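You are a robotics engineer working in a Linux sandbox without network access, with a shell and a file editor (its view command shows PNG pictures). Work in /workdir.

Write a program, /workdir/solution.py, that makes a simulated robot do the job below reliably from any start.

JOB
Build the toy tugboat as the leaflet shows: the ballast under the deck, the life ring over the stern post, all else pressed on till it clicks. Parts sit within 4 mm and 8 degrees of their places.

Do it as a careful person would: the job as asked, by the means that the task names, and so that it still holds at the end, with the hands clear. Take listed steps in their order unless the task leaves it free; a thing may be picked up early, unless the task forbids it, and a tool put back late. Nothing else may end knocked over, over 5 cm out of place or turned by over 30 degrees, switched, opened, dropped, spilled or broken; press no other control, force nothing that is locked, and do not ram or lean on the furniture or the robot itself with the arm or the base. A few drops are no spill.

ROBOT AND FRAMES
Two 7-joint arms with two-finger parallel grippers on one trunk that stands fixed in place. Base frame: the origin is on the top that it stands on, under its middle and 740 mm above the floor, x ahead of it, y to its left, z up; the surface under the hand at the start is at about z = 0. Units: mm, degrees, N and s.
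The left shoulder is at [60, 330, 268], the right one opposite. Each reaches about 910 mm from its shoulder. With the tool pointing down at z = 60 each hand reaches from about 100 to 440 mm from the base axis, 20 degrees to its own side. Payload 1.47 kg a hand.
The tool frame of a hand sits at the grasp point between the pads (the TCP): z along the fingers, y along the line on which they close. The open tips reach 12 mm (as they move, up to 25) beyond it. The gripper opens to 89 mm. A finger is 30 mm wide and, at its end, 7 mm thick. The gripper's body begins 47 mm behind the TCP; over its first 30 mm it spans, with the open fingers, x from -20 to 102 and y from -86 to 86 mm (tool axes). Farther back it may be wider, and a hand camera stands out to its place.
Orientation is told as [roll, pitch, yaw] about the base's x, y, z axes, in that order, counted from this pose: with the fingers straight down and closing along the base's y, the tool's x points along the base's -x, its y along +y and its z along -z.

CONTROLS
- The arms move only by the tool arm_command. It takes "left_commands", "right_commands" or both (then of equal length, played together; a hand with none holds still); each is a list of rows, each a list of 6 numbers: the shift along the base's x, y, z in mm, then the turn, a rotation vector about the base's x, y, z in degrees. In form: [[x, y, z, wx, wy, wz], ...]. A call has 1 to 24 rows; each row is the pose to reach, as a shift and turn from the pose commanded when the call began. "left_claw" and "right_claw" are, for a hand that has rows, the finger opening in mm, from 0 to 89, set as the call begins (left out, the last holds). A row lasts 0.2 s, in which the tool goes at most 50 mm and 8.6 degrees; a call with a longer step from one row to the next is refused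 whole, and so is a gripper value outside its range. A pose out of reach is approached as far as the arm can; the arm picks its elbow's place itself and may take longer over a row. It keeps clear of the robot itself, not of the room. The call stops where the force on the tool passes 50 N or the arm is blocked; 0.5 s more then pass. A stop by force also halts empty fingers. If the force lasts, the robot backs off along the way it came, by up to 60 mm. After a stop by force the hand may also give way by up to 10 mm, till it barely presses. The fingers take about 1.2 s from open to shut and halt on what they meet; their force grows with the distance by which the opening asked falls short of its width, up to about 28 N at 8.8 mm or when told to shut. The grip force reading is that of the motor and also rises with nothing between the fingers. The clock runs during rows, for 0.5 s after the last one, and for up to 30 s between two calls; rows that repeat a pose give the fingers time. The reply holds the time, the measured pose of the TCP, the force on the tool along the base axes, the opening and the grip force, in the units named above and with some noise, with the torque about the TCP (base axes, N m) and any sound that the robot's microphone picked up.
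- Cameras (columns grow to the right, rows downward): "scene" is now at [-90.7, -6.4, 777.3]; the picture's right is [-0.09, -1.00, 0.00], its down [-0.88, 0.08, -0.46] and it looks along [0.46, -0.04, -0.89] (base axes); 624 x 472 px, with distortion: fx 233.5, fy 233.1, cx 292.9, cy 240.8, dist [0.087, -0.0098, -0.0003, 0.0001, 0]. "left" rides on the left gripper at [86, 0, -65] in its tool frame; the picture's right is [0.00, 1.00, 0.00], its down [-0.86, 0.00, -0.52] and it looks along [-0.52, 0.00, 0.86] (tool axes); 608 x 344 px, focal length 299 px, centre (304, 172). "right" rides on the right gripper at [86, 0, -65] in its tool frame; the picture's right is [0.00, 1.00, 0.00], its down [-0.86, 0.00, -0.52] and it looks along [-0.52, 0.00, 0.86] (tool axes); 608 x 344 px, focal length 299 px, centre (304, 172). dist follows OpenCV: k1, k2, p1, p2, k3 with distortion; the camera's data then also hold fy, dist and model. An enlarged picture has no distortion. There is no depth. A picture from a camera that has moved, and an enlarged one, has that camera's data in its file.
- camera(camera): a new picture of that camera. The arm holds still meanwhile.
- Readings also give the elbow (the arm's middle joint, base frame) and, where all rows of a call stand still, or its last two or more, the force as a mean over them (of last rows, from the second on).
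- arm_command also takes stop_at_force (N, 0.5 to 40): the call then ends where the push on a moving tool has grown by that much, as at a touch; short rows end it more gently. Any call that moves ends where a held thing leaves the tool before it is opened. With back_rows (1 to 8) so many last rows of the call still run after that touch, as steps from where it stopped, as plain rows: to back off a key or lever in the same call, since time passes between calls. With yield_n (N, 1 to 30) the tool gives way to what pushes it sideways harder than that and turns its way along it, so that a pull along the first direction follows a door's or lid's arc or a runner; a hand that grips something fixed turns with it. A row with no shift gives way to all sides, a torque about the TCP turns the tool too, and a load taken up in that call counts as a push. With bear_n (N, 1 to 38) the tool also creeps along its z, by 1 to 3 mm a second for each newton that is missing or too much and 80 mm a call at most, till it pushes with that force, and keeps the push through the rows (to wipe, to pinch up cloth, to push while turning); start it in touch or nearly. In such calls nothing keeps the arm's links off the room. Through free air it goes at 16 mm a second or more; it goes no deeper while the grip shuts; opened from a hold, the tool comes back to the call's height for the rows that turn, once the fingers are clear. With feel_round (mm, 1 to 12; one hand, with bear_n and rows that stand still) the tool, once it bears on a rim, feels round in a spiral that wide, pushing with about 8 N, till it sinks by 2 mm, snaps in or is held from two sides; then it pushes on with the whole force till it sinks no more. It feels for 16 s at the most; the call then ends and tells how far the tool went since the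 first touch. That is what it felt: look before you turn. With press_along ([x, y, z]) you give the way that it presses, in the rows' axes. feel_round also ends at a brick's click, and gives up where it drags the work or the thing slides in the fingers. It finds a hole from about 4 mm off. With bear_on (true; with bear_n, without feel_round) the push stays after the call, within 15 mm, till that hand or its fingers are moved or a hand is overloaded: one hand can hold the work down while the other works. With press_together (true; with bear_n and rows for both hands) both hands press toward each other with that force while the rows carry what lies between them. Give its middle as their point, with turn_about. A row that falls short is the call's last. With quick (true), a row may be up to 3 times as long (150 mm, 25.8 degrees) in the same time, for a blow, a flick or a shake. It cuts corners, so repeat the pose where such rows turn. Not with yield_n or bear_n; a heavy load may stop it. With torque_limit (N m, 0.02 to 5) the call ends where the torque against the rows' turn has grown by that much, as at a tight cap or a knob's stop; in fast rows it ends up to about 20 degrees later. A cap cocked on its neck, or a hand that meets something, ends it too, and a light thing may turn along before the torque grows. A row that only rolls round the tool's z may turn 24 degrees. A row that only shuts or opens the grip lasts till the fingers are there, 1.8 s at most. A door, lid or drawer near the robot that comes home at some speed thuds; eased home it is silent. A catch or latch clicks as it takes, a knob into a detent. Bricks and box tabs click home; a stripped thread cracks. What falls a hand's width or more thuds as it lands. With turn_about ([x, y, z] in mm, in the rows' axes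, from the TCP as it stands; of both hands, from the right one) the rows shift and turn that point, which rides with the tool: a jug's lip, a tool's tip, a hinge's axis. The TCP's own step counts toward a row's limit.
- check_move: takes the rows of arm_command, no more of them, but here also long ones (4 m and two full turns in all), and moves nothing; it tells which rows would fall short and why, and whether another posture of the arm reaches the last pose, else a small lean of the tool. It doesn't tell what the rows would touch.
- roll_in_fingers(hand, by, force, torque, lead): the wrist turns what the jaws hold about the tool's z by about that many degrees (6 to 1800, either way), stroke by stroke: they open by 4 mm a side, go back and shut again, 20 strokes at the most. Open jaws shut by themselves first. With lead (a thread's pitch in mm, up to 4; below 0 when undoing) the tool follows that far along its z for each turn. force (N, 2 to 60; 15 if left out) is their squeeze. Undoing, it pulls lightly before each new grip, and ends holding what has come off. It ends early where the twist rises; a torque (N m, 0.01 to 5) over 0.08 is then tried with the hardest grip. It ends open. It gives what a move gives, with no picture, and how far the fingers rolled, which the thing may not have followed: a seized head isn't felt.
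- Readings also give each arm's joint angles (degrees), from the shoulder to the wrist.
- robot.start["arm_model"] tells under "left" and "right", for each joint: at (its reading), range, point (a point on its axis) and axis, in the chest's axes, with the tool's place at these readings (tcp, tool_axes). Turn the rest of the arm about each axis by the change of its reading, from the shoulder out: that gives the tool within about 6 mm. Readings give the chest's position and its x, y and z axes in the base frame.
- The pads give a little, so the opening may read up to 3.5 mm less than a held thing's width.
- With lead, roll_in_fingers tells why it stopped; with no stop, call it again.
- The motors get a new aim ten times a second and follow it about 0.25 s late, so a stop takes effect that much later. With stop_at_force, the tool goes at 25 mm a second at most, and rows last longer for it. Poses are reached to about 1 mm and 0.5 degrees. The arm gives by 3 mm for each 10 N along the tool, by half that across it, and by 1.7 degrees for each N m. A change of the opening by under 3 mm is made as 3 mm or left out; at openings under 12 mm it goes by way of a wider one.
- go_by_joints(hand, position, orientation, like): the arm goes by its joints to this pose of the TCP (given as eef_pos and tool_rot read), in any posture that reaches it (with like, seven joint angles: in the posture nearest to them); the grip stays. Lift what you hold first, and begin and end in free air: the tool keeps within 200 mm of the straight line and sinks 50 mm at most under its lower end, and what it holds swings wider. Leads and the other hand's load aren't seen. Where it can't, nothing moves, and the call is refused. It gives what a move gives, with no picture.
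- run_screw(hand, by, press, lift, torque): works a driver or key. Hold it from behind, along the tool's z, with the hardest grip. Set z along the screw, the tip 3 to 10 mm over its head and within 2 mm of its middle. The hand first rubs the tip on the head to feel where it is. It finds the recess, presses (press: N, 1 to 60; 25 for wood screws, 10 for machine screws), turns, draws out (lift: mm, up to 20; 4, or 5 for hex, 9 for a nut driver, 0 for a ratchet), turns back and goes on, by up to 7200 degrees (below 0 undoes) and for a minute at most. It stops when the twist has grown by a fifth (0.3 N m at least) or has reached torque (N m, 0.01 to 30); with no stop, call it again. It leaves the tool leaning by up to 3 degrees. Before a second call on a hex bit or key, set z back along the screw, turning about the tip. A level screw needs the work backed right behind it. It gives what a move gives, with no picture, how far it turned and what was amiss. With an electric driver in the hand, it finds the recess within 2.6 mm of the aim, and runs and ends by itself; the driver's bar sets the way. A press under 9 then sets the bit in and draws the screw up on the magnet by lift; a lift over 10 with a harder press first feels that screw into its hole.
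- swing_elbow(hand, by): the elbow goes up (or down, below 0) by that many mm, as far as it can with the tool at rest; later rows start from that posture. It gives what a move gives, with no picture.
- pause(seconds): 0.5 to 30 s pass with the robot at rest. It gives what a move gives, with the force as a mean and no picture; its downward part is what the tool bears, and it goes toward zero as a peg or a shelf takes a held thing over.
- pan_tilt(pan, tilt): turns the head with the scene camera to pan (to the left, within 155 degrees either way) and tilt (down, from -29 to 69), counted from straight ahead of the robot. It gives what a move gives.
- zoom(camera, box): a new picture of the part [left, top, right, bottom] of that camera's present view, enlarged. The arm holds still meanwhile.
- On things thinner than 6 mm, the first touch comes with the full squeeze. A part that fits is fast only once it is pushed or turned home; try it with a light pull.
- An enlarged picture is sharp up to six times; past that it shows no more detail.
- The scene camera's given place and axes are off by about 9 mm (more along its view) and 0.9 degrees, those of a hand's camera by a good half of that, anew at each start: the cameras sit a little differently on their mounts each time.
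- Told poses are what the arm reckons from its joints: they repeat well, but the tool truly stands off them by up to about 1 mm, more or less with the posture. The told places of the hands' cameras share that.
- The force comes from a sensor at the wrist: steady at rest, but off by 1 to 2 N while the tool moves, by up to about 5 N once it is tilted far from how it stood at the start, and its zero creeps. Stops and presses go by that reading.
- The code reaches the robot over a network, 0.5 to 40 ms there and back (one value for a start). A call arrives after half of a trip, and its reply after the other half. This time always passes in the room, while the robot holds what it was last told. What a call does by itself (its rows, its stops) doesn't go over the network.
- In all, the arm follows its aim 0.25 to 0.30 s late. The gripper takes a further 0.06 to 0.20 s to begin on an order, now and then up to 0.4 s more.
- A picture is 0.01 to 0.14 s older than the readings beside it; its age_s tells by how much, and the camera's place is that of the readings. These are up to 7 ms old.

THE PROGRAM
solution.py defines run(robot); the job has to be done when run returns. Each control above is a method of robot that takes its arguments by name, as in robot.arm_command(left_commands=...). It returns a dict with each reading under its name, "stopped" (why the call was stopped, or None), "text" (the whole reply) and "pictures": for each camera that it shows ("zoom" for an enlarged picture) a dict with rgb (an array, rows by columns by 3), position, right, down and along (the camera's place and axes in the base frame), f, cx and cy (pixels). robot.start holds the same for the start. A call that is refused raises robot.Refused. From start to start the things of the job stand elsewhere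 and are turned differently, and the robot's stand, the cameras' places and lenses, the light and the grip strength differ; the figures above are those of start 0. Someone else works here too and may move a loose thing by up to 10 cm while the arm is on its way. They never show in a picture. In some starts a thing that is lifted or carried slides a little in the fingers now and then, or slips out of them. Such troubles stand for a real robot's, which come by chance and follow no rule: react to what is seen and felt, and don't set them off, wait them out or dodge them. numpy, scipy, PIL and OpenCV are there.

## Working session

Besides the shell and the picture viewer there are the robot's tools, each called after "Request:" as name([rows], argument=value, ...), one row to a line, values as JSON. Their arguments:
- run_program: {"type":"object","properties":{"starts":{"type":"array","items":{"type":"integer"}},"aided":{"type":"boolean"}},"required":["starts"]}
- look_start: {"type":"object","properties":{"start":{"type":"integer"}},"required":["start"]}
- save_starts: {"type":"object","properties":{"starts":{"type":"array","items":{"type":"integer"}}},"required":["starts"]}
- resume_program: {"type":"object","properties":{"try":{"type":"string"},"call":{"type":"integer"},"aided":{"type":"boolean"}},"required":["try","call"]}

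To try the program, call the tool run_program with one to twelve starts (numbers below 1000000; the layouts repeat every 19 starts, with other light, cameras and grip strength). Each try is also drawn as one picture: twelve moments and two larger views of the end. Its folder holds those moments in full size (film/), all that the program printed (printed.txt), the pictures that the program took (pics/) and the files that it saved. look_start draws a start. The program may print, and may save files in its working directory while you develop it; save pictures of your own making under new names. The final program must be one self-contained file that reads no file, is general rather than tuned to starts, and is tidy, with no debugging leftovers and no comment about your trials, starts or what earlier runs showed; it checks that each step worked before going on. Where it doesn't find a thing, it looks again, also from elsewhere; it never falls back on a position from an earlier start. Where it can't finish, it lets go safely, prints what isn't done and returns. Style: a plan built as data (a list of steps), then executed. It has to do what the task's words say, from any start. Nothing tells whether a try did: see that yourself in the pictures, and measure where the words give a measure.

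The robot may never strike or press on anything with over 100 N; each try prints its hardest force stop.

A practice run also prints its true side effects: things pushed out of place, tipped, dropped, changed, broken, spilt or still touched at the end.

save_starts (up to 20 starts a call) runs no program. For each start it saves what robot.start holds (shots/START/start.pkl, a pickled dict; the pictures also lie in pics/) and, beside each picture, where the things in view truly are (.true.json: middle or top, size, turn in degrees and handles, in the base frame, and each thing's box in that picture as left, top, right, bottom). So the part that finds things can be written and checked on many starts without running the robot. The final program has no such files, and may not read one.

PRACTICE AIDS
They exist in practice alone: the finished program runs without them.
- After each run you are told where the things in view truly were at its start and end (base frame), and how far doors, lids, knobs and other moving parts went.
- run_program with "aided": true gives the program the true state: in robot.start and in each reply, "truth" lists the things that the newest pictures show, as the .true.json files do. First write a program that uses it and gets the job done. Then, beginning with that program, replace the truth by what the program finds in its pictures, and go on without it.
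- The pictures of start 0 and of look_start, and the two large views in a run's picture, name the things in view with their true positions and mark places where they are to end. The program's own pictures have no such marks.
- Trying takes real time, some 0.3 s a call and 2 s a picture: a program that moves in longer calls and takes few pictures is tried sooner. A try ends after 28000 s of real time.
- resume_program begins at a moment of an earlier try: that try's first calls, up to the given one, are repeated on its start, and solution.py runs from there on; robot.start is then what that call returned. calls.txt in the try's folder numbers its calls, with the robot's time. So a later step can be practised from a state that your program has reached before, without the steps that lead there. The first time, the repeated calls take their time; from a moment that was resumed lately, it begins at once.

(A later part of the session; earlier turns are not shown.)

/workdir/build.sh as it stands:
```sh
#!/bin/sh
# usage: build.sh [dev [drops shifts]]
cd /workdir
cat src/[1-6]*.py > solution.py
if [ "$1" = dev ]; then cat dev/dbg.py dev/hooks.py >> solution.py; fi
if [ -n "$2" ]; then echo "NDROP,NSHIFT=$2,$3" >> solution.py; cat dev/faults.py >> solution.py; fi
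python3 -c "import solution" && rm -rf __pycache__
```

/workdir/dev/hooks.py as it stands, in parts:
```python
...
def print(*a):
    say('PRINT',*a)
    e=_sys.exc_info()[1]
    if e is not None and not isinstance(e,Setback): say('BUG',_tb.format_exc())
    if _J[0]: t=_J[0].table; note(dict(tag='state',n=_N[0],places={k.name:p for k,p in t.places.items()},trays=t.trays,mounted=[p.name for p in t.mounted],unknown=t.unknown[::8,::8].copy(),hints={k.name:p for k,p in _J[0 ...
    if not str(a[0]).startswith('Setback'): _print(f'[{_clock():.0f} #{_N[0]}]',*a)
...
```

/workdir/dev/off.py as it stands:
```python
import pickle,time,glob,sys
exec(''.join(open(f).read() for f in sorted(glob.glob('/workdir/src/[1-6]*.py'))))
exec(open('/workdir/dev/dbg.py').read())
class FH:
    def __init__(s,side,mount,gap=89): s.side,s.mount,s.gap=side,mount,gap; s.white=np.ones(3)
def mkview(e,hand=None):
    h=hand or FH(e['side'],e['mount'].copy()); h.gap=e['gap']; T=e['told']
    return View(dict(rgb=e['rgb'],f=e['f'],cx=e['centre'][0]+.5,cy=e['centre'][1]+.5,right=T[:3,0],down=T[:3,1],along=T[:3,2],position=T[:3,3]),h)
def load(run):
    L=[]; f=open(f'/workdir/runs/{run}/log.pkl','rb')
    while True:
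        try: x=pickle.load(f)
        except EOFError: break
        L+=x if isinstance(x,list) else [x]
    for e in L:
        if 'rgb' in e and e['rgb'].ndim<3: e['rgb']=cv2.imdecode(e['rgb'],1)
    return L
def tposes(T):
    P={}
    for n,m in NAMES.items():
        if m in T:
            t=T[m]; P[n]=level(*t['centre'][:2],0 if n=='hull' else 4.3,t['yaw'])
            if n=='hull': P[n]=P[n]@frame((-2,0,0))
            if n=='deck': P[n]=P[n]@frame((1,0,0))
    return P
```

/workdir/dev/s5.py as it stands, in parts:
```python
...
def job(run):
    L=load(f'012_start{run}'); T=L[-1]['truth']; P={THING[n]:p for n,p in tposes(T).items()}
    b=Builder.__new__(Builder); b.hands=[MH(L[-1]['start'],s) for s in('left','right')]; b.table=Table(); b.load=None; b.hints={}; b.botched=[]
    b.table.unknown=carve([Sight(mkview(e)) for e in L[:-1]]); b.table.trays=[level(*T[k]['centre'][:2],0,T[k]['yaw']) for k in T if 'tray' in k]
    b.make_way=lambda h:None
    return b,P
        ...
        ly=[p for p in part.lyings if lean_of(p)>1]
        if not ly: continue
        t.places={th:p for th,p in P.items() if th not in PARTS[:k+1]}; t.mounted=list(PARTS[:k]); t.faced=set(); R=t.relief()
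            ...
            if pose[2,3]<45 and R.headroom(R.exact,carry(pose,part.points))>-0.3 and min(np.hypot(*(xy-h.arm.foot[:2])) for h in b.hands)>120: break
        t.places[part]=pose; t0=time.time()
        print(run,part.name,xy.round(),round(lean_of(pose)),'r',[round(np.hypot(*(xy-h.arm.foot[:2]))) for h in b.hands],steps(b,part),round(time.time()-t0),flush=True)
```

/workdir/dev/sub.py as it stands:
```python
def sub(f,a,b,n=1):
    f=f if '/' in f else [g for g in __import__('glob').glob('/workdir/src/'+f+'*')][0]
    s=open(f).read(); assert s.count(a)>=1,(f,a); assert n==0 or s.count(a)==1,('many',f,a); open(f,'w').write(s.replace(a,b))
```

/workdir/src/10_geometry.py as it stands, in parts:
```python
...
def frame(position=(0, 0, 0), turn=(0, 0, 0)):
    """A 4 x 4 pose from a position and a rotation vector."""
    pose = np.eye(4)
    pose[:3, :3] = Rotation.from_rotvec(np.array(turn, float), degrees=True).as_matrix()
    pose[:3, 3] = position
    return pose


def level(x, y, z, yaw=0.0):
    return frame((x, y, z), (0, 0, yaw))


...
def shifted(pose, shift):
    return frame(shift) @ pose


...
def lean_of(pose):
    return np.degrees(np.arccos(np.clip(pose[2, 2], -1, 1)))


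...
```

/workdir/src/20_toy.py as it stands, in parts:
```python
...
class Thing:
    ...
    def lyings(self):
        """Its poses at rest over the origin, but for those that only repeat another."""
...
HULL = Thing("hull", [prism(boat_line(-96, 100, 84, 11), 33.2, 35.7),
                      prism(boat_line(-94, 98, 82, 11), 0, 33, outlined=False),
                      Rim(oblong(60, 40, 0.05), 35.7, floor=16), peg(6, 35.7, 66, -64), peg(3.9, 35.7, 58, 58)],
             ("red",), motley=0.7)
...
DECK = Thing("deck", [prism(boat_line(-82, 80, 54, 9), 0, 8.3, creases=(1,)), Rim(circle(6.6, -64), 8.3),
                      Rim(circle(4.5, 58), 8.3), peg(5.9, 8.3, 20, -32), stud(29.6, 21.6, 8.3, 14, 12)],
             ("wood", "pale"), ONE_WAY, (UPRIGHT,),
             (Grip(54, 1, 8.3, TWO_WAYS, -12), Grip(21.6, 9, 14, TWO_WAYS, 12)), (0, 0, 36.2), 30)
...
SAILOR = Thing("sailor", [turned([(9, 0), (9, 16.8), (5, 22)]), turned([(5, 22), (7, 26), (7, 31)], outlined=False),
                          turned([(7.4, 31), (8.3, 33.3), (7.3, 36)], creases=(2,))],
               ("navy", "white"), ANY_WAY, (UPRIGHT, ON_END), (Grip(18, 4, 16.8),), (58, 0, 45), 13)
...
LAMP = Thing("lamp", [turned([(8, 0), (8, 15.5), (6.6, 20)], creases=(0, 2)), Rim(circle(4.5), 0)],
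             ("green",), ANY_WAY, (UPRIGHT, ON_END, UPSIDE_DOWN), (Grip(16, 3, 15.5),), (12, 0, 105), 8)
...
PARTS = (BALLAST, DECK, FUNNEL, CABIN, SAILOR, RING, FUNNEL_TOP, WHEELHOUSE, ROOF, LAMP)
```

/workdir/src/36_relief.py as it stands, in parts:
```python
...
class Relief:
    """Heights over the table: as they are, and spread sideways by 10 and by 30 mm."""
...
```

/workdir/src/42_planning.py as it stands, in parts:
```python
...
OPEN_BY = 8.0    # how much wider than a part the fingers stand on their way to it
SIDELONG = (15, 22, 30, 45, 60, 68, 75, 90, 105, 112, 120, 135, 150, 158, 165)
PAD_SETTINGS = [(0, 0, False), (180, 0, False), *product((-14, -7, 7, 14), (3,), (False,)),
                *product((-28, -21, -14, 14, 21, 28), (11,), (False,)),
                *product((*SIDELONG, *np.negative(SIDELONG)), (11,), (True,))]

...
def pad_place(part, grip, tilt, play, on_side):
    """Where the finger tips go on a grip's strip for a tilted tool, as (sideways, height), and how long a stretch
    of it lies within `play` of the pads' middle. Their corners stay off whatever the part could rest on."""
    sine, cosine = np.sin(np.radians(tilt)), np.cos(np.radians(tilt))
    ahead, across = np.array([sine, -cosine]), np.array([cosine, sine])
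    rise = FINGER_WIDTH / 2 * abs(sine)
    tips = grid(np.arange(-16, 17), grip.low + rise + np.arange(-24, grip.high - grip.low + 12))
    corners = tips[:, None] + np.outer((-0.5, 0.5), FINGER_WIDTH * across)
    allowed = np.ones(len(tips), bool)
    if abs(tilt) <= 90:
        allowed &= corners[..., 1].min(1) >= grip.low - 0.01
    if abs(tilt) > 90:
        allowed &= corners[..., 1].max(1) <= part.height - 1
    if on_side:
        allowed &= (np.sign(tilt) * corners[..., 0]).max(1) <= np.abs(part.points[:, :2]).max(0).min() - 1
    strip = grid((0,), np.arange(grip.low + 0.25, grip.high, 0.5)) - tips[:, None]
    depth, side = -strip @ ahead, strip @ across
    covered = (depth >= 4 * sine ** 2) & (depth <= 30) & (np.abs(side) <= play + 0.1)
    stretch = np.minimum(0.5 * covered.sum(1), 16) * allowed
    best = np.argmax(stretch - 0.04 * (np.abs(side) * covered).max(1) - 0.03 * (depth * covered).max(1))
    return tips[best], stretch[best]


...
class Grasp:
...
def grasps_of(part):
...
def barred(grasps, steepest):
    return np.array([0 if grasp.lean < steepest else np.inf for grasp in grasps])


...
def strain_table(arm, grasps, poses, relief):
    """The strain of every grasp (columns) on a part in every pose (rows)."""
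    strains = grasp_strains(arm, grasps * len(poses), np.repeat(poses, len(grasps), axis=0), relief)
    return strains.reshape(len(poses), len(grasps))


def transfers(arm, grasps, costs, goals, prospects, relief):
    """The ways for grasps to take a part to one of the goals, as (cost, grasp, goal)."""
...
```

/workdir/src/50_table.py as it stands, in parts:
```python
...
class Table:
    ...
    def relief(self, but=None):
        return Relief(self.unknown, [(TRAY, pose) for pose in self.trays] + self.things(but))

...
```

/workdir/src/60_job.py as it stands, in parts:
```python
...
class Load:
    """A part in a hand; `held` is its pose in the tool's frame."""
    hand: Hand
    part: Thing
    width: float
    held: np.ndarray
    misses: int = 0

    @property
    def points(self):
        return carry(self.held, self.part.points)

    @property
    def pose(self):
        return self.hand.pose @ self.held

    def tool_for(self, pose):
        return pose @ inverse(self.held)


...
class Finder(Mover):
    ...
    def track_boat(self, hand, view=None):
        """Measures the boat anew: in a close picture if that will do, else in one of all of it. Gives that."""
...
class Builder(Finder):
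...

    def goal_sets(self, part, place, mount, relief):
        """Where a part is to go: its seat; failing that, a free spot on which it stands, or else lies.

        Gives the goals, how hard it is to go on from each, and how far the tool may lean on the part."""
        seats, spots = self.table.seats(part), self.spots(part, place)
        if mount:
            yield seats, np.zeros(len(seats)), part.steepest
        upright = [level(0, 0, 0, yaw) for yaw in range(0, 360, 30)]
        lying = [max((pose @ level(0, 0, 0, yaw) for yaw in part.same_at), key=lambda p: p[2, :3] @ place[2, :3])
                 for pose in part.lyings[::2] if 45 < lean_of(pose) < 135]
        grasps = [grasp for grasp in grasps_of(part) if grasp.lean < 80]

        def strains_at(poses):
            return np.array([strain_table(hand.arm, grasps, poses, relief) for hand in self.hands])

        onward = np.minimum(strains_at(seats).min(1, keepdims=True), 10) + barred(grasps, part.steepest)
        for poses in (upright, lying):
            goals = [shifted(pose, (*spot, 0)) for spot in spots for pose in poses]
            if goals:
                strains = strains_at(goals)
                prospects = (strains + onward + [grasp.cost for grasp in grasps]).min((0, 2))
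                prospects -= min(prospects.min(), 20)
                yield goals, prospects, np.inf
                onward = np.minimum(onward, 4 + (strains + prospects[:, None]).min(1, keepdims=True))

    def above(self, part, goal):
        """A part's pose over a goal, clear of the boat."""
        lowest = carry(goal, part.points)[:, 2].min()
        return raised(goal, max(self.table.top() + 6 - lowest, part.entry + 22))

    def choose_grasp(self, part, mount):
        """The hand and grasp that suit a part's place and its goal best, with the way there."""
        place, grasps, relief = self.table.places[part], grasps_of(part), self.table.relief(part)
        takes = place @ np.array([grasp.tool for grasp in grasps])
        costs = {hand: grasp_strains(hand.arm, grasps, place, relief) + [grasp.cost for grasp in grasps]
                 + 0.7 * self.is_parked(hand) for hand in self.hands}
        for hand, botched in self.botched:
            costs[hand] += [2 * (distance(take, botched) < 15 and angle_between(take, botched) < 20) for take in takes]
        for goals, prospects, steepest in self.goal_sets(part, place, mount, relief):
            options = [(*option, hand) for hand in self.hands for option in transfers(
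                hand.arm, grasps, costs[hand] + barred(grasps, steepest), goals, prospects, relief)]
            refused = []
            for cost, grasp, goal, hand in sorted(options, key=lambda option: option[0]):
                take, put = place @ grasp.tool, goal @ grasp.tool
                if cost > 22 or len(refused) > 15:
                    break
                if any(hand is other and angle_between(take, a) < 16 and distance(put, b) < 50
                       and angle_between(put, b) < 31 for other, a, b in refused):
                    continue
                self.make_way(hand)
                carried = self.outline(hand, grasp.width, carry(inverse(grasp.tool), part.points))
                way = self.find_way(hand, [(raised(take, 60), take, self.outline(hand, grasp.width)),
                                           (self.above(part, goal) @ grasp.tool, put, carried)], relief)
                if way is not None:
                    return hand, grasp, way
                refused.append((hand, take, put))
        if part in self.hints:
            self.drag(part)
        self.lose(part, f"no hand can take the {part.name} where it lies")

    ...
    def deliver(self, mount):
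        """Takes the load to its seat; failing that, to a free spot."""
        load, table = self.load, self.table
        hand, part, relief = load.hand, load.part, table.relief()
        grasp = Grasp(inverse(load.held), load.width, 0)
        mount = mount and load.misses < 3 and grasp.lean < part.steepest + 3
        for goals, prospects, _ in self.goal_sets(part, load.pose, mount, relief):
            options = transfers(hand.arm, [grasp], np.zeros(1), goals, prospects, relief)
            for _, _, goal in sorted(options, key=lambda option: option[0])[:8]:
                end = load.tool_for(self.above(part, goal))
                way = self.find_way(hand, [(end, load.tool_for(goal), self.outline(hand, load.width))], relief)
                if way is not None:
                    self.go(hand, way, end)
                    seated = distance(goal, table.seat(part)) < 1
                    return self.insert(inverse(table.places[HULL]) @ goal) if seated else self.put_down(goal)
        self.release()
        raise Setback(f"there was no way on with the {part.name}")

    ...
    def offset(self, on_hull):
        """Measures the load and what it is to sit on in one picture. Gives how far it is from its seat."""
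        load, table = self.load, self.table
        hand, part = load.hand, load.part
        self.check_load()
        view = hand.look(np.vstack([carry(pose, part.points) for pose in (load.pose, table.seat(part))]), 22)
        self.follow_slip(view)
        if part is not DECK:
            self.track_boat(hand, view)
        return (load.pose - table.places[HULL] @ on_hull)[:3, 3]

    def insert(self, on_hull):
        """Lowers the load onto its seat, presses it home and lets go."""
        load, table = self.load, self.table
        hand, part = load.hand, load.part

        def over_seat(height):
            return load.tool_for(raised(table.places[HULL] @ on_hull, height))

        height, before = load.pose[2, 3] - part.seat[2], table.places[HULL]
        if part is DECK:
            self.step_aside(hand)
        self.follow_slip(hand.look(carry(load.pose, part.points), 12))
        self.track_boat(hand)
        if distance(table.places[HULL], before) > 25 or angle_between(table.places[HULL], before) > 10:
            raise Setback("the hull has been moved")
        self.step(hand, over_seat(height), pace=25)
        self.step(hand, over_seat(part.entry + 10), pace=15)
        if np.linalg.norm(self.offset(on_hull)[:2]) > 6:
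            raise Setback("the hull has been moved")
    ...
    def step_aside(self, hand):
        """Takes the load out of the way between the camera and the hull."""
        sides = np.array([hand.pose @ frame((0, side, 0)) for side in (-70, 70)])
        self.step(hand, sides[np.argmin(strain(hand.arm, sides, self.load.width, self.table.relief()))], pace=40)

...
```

View /tmp/m.png

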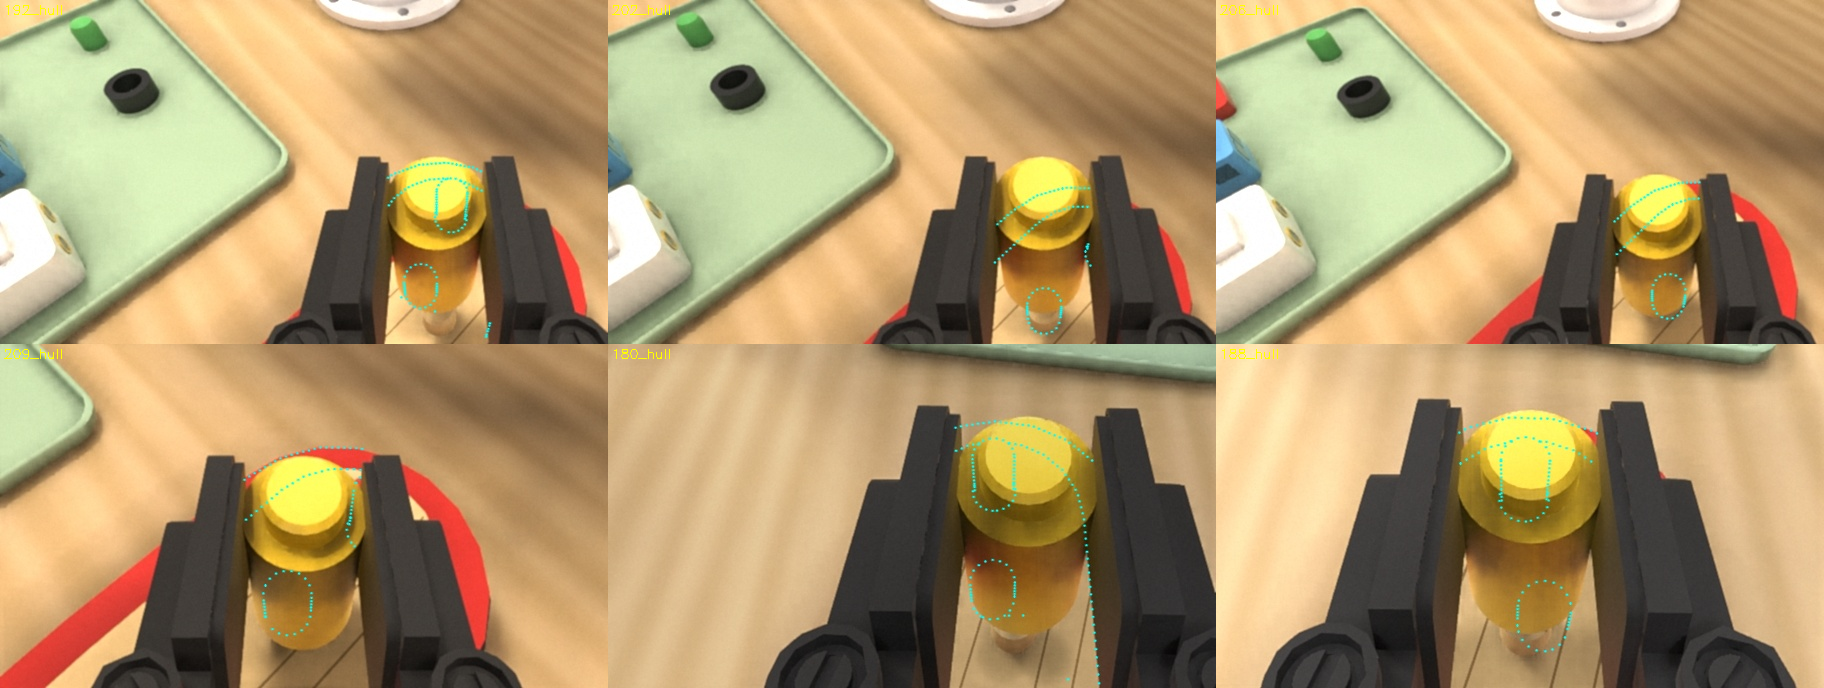

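```bash
cd /workdir && python3 - <<'EOF'
exec(open('dev/sub.py').read())
s=open('src/60_job.py').read()
a=s.index('    def goal_sets'); b=s.index('    def above(')
s=s[:a]+'''    def goal_sets(self, part, place, mount, relief):
        """Where a part may go, the best first: its seat, a free spot on which it stands, its seat with the
        tool at any slant, a spot on which it lies. Gives the goals, how hard it is to go on from each of
        them, and how far the tool may lean on the part."""
        seats, spots, grasps = self.table.seats(part), self.spots(part, place), grasps_of(part)

        def strains_at(poses):
            return np.array([strain_table(hand.arm, grasps, poses, relief) for hand in self.hands])

        def rated(poses, onward):
            goals = [shifted(pose, (*spot, 0)) for spot in spots for pose in poses]
            strains = strains_at(goals)
            prospects = (strains + onward + [grasp.cost for grasp in grasps]).min((0, 2))
            return goals, prospects - min(prospects.min(), 20), strains

        if mount:
            yield seats, np.zeros(len(seats)), part.steepest
        seating = strains_at(seats).min(1, keepdims=True)
        goals, prospects, strains = rated([level(0, 0, 0, yaw) for yaw in range(0, 360, 30)],
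                                          np.minimum(seating, 10) + barred(grasps, part.steepest))
        yield goals, prospects, np.inf
        onward = (strains + prospects[:, None]).min(1, keepdims=True)
        if mount:
            yield seats, np.zeros(len(seats)), np.inf
            onward = np.minimum(onward, seating + 4)
        lying = [max((pose @ level(0, 0, 0, yaw) for yaw in part.same_at), key=lambda p: p[2, :3] @ place[2, :3])
                 for pose in part.lyings[::2] if 45 < lean_of(pose) < 135]
        if lying:
            yield *rated(lying, onward)[:2], np.inf

'''+s[b:]
open('src/60_job.py','w').write(s)
sub('60','''        mount = mount and load.misses < 3 and grasp.lean < part.steepest + 3
        for goals, prospects, _ in self.goal_sets(part, load.pose, mount, relief):
            options = transfers(hand.arm, [grasp], np.zeros(1), goals, prospects, relief)
''','''        for goals, prospects, steepest in self.goal_sets(part, load.pose, mount and load.misses < 3, relief):
            options = transfers(hand.arm, [grasp], barred([grasp], steepest + 3), goals, prospects, relief)
''')
sub('42','depth >= 4 * sine ** 2','depth >= 2.5 * sine ** 2')
sub('42','np.negative(SIDELONG)), (11,), (True,))','np.negative(SIDELONG)), (12,), (True,))')
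sub('60','''    def tool_for(self, pose):''','''    @property
    def is_sidelong(self):
        return lean_of(self.held) < 135

    @property
    def hides_boat(self):
        return self.part is DECK or self.is_sidelong

    def tool_for(self, pose):''')
sub('60','''        if part is not DECK:
            self.track_boat(hand, view)''','''        if not load.hides_boat:
            self.track_boat(hand, view)''')
sub('60','''        if part is DECK:
            self.step_aside(hand)''','''        if load.hides_boat:
            self.step_aside(hand)''')
sub('60','''        sides = np.array([hand.pose @ frame((0, side, 0)) for side in (-70, 70)])
''','''        shifts = [(0, side, -120) for side in (0, -50, 50)] if self.load.is_sidelong else [(0, -70, 0), (0, 70, 0)]
        sides = np.array([hand.pose @ frame(shift) for shift in shifts])
''')
EOF
./build.sh; (python3 dev/s5.py drop 23 24 29 > /tmp/a.txt 2>&1 &  python3 dev/s5.py drop 19 20 21 > /tmp/b.txt 2>&1; wait); cat /tmp/b.txt /tmp/a.txt
```

```text
19 ballast [252.  99.] 90 r [301, 470]  r-0/90>90 l30/60>0 r-0/0 ok 20
19 funnel [ 186. -175.] 90 r [520, 200]  l-0/90>90 r15/75>0 r-0/0 ok 22
19 cabin [ 187. -302.] 90 r [644, 131]  r30/60>0 l-0/0 ok 5
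19 sailor [150. -33.] 90 r [375, 310]  NONE 3
19 funnel top [ 90. -72.] 90 r [404, 259]  l-14/75 ok 4
19 wheelhouse [ 266. -157.] 90 r [529, 269]  NONE 5
19 roof [ 222. -328.] 90 r [677, 162]  r-30/60 ok 3
19 lamp [ 236. -301.] 90 r [656, 179]  NONE 3
20 ballast [512. 345.] 90 r [452, 813]  l-0/90>90 l30/60>0 l-0/0 ok 23
20 funnel [311. 144.] 90 r [312, 537]  r15/105>90 l30/60>0 l-0/0 ok 26
20 cabin [339.  63.] 180 r [386, 482]  l30/150>90 r30/60>0 l-0/0 ok 21
20 sailor [302. 277.] 90 r [248, 654]  l-0/90>90 l-0/90>90 l-0/90>90 l-0/90>90 l-0/90>90 l-0/90>90 LOOP 62
20 funnel top [185.  26.] 90 r [329, 377]  l15/75>0 l-0/0 ok 8
20 wheelhouse [382.  -5.] 90 r [465, 458]  NONE 5
20 roof [228.  64.] 90 r [315, 429]  l30/60>0 r-0/0 ok 7
20 lamp [316. 103.] 90 r [342, 503]  l-0/90>90 l-0/90>90 l-0/90>90 l-0/90>90 l-0/90>90 l-0/90>90 LOOP 49
21 ballast [230. 223.] 180 r [201, 579]  NONE 8
21 funnel [ 249. -127.] 90 r [495, 277]  r-0/90>90 l30/60>0 l-0/0 ok 25
21 cabin [318. -78.] 90 r [483, 360]  l-0/90>90 r30/60>0 r-0/0 ok 19
21 sailor [111.  42.] 90 r [292, 376]  r-0/90>90 l-0/90>90 l-0/90>90 l-0/90>90 l-0/90>90 l-0/90>90 LOOP 60
21 funnel top [ 240. -274.] 90 r [630, 189]  l-15/105>90 r-15/75 ok 16
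21 wheelhouse [ 184. -228.] 180 r [572, 161]  NONE 5
21 roof [ 184. -230.] 90 r [573, 160]  r22/112>90 r30/60>0 r-0/0 ok 19
21 lamp [ 249. -345.] 90 r [701, 189]  NONE 3
23 ballast [210.  48.] 90 r [320, 406]  l22/68>0 r-0/0 ok 8
23 funnel [ 157. -253.] 90 r [591, 124]  r29/60>0 r-0/0 ok 8
23 cabin [ 280. -182.] 90 r [557, 265]  l30/60>0 r-0/0 ok 7
23 sailor [121.  -5.] 90 r [341, 331]  r-0/90>90 l-0/90>90 r-0/90>90 l-0/90>90 l-0/90>90 r-0/90>90 LOOP 57
23 funnel top [ 246. -263.] 90 r [622, 197]  l15/75 ok 6
23 wheelhouse [ 320. -136.] 90 r [534, 324]  l22/68>0 r7/7 ok 5
23 roof [ 215. -439.] 90 r [785, 189]  r30/60>0 l-0/0 ok 6
23 lamp [ 204. -260.] 90 r [608, 160]  NONE 4
24 ballast [421. 184.] 90 r [389, 628]  r-0/90>90 l30/60>0 r-0/0 ok 27
24 funnel [380.  94.] 90 r [397, 531]  NONE 6
24 cabin [353.   6.] 90 r [437, 445]  r-0/90>90 l30/60>0 l-0/0 ok 21
24 sailor [444. 181.] 90 r [412, 639]  l-0/90>90 l-0/90>90 l-0/90>90 l-0/90>90 l-0/90>90 l-0/90>90 LOOP 73
24 funnel top [118.  88.] 90 r [249, 422]  r22/68>0 r-0/0 ok 8
24 wheelhouse [241.  34.] 90 r [347, 406]  l-0/90>90 l-60/30 ok 13
24 roof [168. -90.] 90 r [433, 263]  l30/60>0 r-0/0 ok 7
24 lamp [366. -74.] 90 r [507, 398]  r-0/90>90 r-0/90>90 r-0/90>90 r-0/90>90 r-0/90>90 r-0/90>90 LOOP 55
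29 ballast [180. 125.] 90 r [238, 471]  l22/68>0 l-0/0 ok 8
29 funnel [  76. -164.] 90 r [495, 166]  r-30/60 ok 7
29 cabin [ 331. -169.] 90 r [568, 315]  l15/75>0 r-0/0 ok 5
29 sailor [199.  -5.] 90 r [363, 353]  r-0/90>90 r-0/90>90 l-0/90>90 l-0/90>90 l-0/90>90 l-0/90>90 LOOP 61
29 funnel top [ 109. -185.] 90 r [517, 153]  r14/105>90 r-15/75 ok 13
29 wheelhouse [ 244. -197.] 90 r [558, 227]  l-0/90>90 l30/60>0 l-0/0 ok 16
29 roof [ 288. -370.] 90 r [736, 231]  l15/105>90 l-76/14 ok 9
29 lamp [ 224. -429.] 90 r [776, 191]  NONE 3
```

```bash
cd /workdir && cat > /tmp/t.py <<'EOF'
import sys; sys.argv=['x']; __name__='m'
exec(open('/workdir/dev/s5.py').read())
b,P=job('20'); t=b.table; t.places=dict(P); print('hull',P[HULL][:2,3])
R=Relief(0*t.unknown,[]); arm=b.hands[0].arm
for part in (SAILOR,LAMP):
    print(part.name); t.mounted=list(PARTS[:PARTS.index(part)]); RR=t.relief(part)
    for g in grasps_of(part):
        if abs(g.tool[1,1]-1)>1e-6 or g.tool[0,2]<0.2 or g.lean>95 or g.lean<15: continue
        up=[level(500,330,0,y) for y in range(0,360,30)]; ly=[shifted(p,(500,330,0)) for p in part.lyings if 45<lean_of(p)<135]
        g2=Grasp(g.tool@frame(turn=(0,0,180)),g.width,0)
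        u=strain_table(arm,[g,g2],up,R).min(0); l=strain_table(arm,[g,g2],ly,R).min(0); s=strain_table(arm,[g,g2],t.seats(part),RR).min(0)
        print('  ',round(g.lean),g.width,g.tool[:3,3].round(1),'cost',round(g.cost,1),'up',u.round(1),'lying',l.round(1),'seat',s.round(1))
EOF
python3 /tmp/t.py
```

```text
hull [384.14 198.  ]
sailor
   21 18 [ 1.   0.  32.7] cost 0.9 up [1.7 1.7] lying [inf inf] seat [inf 2.2]
   28 18 [-1.7  0.  33.1] cost 1.0 up [2.2 2.2] lying [inf inf] seat [inf 3.1]
   15 18 [-13.5   0.   32. ] cost 3.1 up [1.2 1.2] lying [inf inf] seat [1.3 2. ]
   22 18 [-15.4   0.   32.8] cost 11.2 up [1.8 1.8] lying [11. inf] seat [1.8 2.7]
   75 18 [-20.1   0.   25. ] cost 11.2 up [ inf 10.4] lying [2.7 2.7] seat [inf 7.5]
   75 18 [-25.    0.   26.3] cost 12.9 up [inf 8.9] lying [1.2 1.2] seat [inf 7.5]
   90 18 [-22.   0.  19.] cost 2.6 up [inf inf] lying [0. 0.] seat [inf inf]
   90 18 [-27.   0.  19.] cost 4.2 up [inf inf] lying [0. 0.] seat [inf inf]
lamp
   21 16 [ 1.   0.  31.7] cost 1.0 up [1.7 1.7] lying [inf inf] seat [1.7 1.7]
   28 16 [-1.7  0.  32.1] cost 1.0 up [2.2 2.2] lying [inf inf] seat [2.3 2.3]
   15 16 [-14.5   0.   31. ] cost 3.8 up [1.2 1.2] lying [inf inf] seat [1.2 1.2]
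   22 16 [-16.4   0.   31.8] cost 17.6 up [1.8 1.8] lying [11. inf] seat [1.8 1.8]
   90 16 [-22.   0.  18.] cost 2.6 up [inf inf] lying [0. 0.] seat [inf inf]
   90 16 [-27.   0.  18.] cost 4.3 up [inf inf] lying [0. 0.] seat [inf inf]
```

```bash
cd /workdir && python3 - <<'EOF'
exec(open('dev/sub.py').read())
sub('42','SIDELONG = (15, 22, 30, 45, 60, 68, 75, 90, 105,','SIDELONG = (15, 22, 30, 45, 60, 68, 75, 82, 90, 105,')
sub('60','if cost > 22 or','if cost > 27 or')
sub('60','prospects - min(prospects.min(), 20), strains','prospects - min(prospects.min(), 30), strains')
EOF
./build.sh; sed -i 's/        if not ly: continue/        if not ly: continue\n        ONLY=__import__("os").environ.get("ONLY")/; s/        t.places\[part\]=pose; t0=time.time()/        if ONLY and part.name not in ONLY.split(","): continue\n        t.places[part]=pose; t0=time.time()/' dev/s5.py; export ONLY=sailor,lamp,wheelhouse; (python3 dev/s5.py drop 23 24 29 > /tmp/a.txt 2>&1 &  python3 dev/s5.py drop 19 20 21 > /tmp/b.txt 2>&1; wait); cat /tmp/b.txt /tmp/a.txt
```

```text
19 sailor [150. -33.] 90 r [375, 310]  NONE 6
19 wheelhouse [ 266. -157.] 90 r [529, 269]  NONE 4
19 lamp [ 236. -301.] 90 r [656, 179]  r-8/82 ok 6
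20 sailor [302. 277.] 90 r [248, 654]  l15/75>0 l7/7 ok 8
20 wheelhouse [382.  -5.] 90 r [465, 458]  NONE 8
20 lamp [316. 103.] 90 r [342, 503]  r8/82 ok 7
21 sailor [111.  42.] 90 r [292, 376]  r-0/90>90 r15/75>0 l-0/0 ok 11
21 wheelhouse [ 184. -228.] 180 r [572, 161]  NONE 5
21 lamp [ 249. -345.] 90 r [701, 189]  r-8/82 ok 5
23 sailor [121.  -5.] 90 r [341, 331]  r-0/90>90 l15/75>0 l-0/0 ok 17
23 wheelhouse [ 320. -136.] 90 r [534, 324]  l22/68>0 r7/7 ok 6
23 lamp [ 204. -260.] 90 r [608, 160]  l-0/90>90 r-8/82 ok 14
24 sailor [444. 181.] 90 r [412, 639]  l-0/90>90 l15/75>0 r-0/0 ok 14
24 wheelhouse [241.  34.] 90 r [347, 406]  l-0/90>90 l-60/30 ok 13
24 lamp [366. -74.] 90 r [507, 398]  l-8/82 ok 3
29 sailor [199.  -5.] 90 r [363, 353]  l15/75>0 r-0/0 ok 3
29 wheelhouse [ 244. -197.] 90 r [558, 227]  l-0/90>90 l30/60>0 l-0/0 ok 12
29 lamp [ 224. -429.] 90 r [776, 191]  r0/90>90 r-8/82 ok 10
```

```bash
cd /workdir && (python3 dev/s5.py plain 19 20 21 23 24 29 > /tmp/a.txt 2>&1 &  python3 dev/s5.py plain 32 33 34 35 36 37 > /tmp/b.txt 2>&1; wait); cat /tmp/a.txt /tmp/b.txt; ./build.sh dev 3 1
```

```text
19  | ball l14/14 | deck r-0/0 | funn r21/21 | cabi l-0/0 | sail r-0/0 | life r-0/0 | funn r21/21 | whee r-0/0 | roof r-0/0 | lamp r14/14 16
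20  | ball l-0/0 | deck l-0/0 | funn l-0/0 | cabi r-0/0 | sail l-0/0 | life l-0/0 | funn l-0/0 | whee r-0/0 | roof l-0/0 | lamp l7/7 16
21  | ball l14/14 | deck l-0/0 | funn r7/7 | cabi r-0/0 | sail r-0/0 | life r-0/0 | funn r21/21 | whee l-0/0 | roof l-0/0 | lamp r28/28 15
23  | ball l14/14 | deck l-0/0 | funn r21/21 | cabi l-0/0 | sail l-0/0 | life r-0/0 | funn r21/21 | whee r-0/0 | roof r-0/0 | lamp r14/14 15
24  | ball l-0/0 | deck l-0/0 | funn r-0/0 | cabi l-0/0 | sail l-0/0 | life l-0/0 | funn r-0/0 | whee r-0/0 | roof l-0/0 | lamp l-0/0 16
29  | ball r-0/0 | deck r-0/0 | funn r21/21 | cabi l-0/0 | sail r-0/0 | life r-0/0 | funn r21/21 | whee r-0/0 | roof r-0/0 | lamp r14/14 14
32  | ball l-0/0 | deck l-0/0 | funn l-0/0 | cabi r-0/0 | sail l-0/0 | life l-0/0 | funn l-0/0 | whee r-0/0 | roof l-0/0 | lamp l-0/0 19
33  | ball l14/14 | deck l-0/0 | funn r21/21 | cabi l-0/0 | sail r-0/0 | life r-0/0 | funn r21/21 | whee r7/7 | roof r-0/0 | lamp r21/21 14
34  | ball l-0/0 | deck l-0/0 | funn l-0/0 | cabi r-0/0 | sail l-21/21 | life l-0/0 | funn l-0/0 | whee l-0/0 | roof l-0/0 | lamp l-0/0 17
35  | ball l7/7 | deck l-0/0 | funn r-0/0 | cabi r-0/0 | sail l15/15 | life l21/21 | funn l-0/0 | whee l-0/0 | roof l-0/0 | lamp r14/14 16
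36  | ball l7/7 | deck l-0/0 | funn l-0/0 | cabi r-0/0 | sail l-28/28 | life l14/14 | funn r14/14 | whee r-0/0 | roof l-0/0 | lamp r21/21 15
37  | ball r-0/0 | deck l-0/0 | funn r14/14 | cabi r-0/0 | sail l-0/0 | life r-0/0 | funn r14/14 | whee r-0/0 | roof r-0/0 | lamp r7/7 15
```

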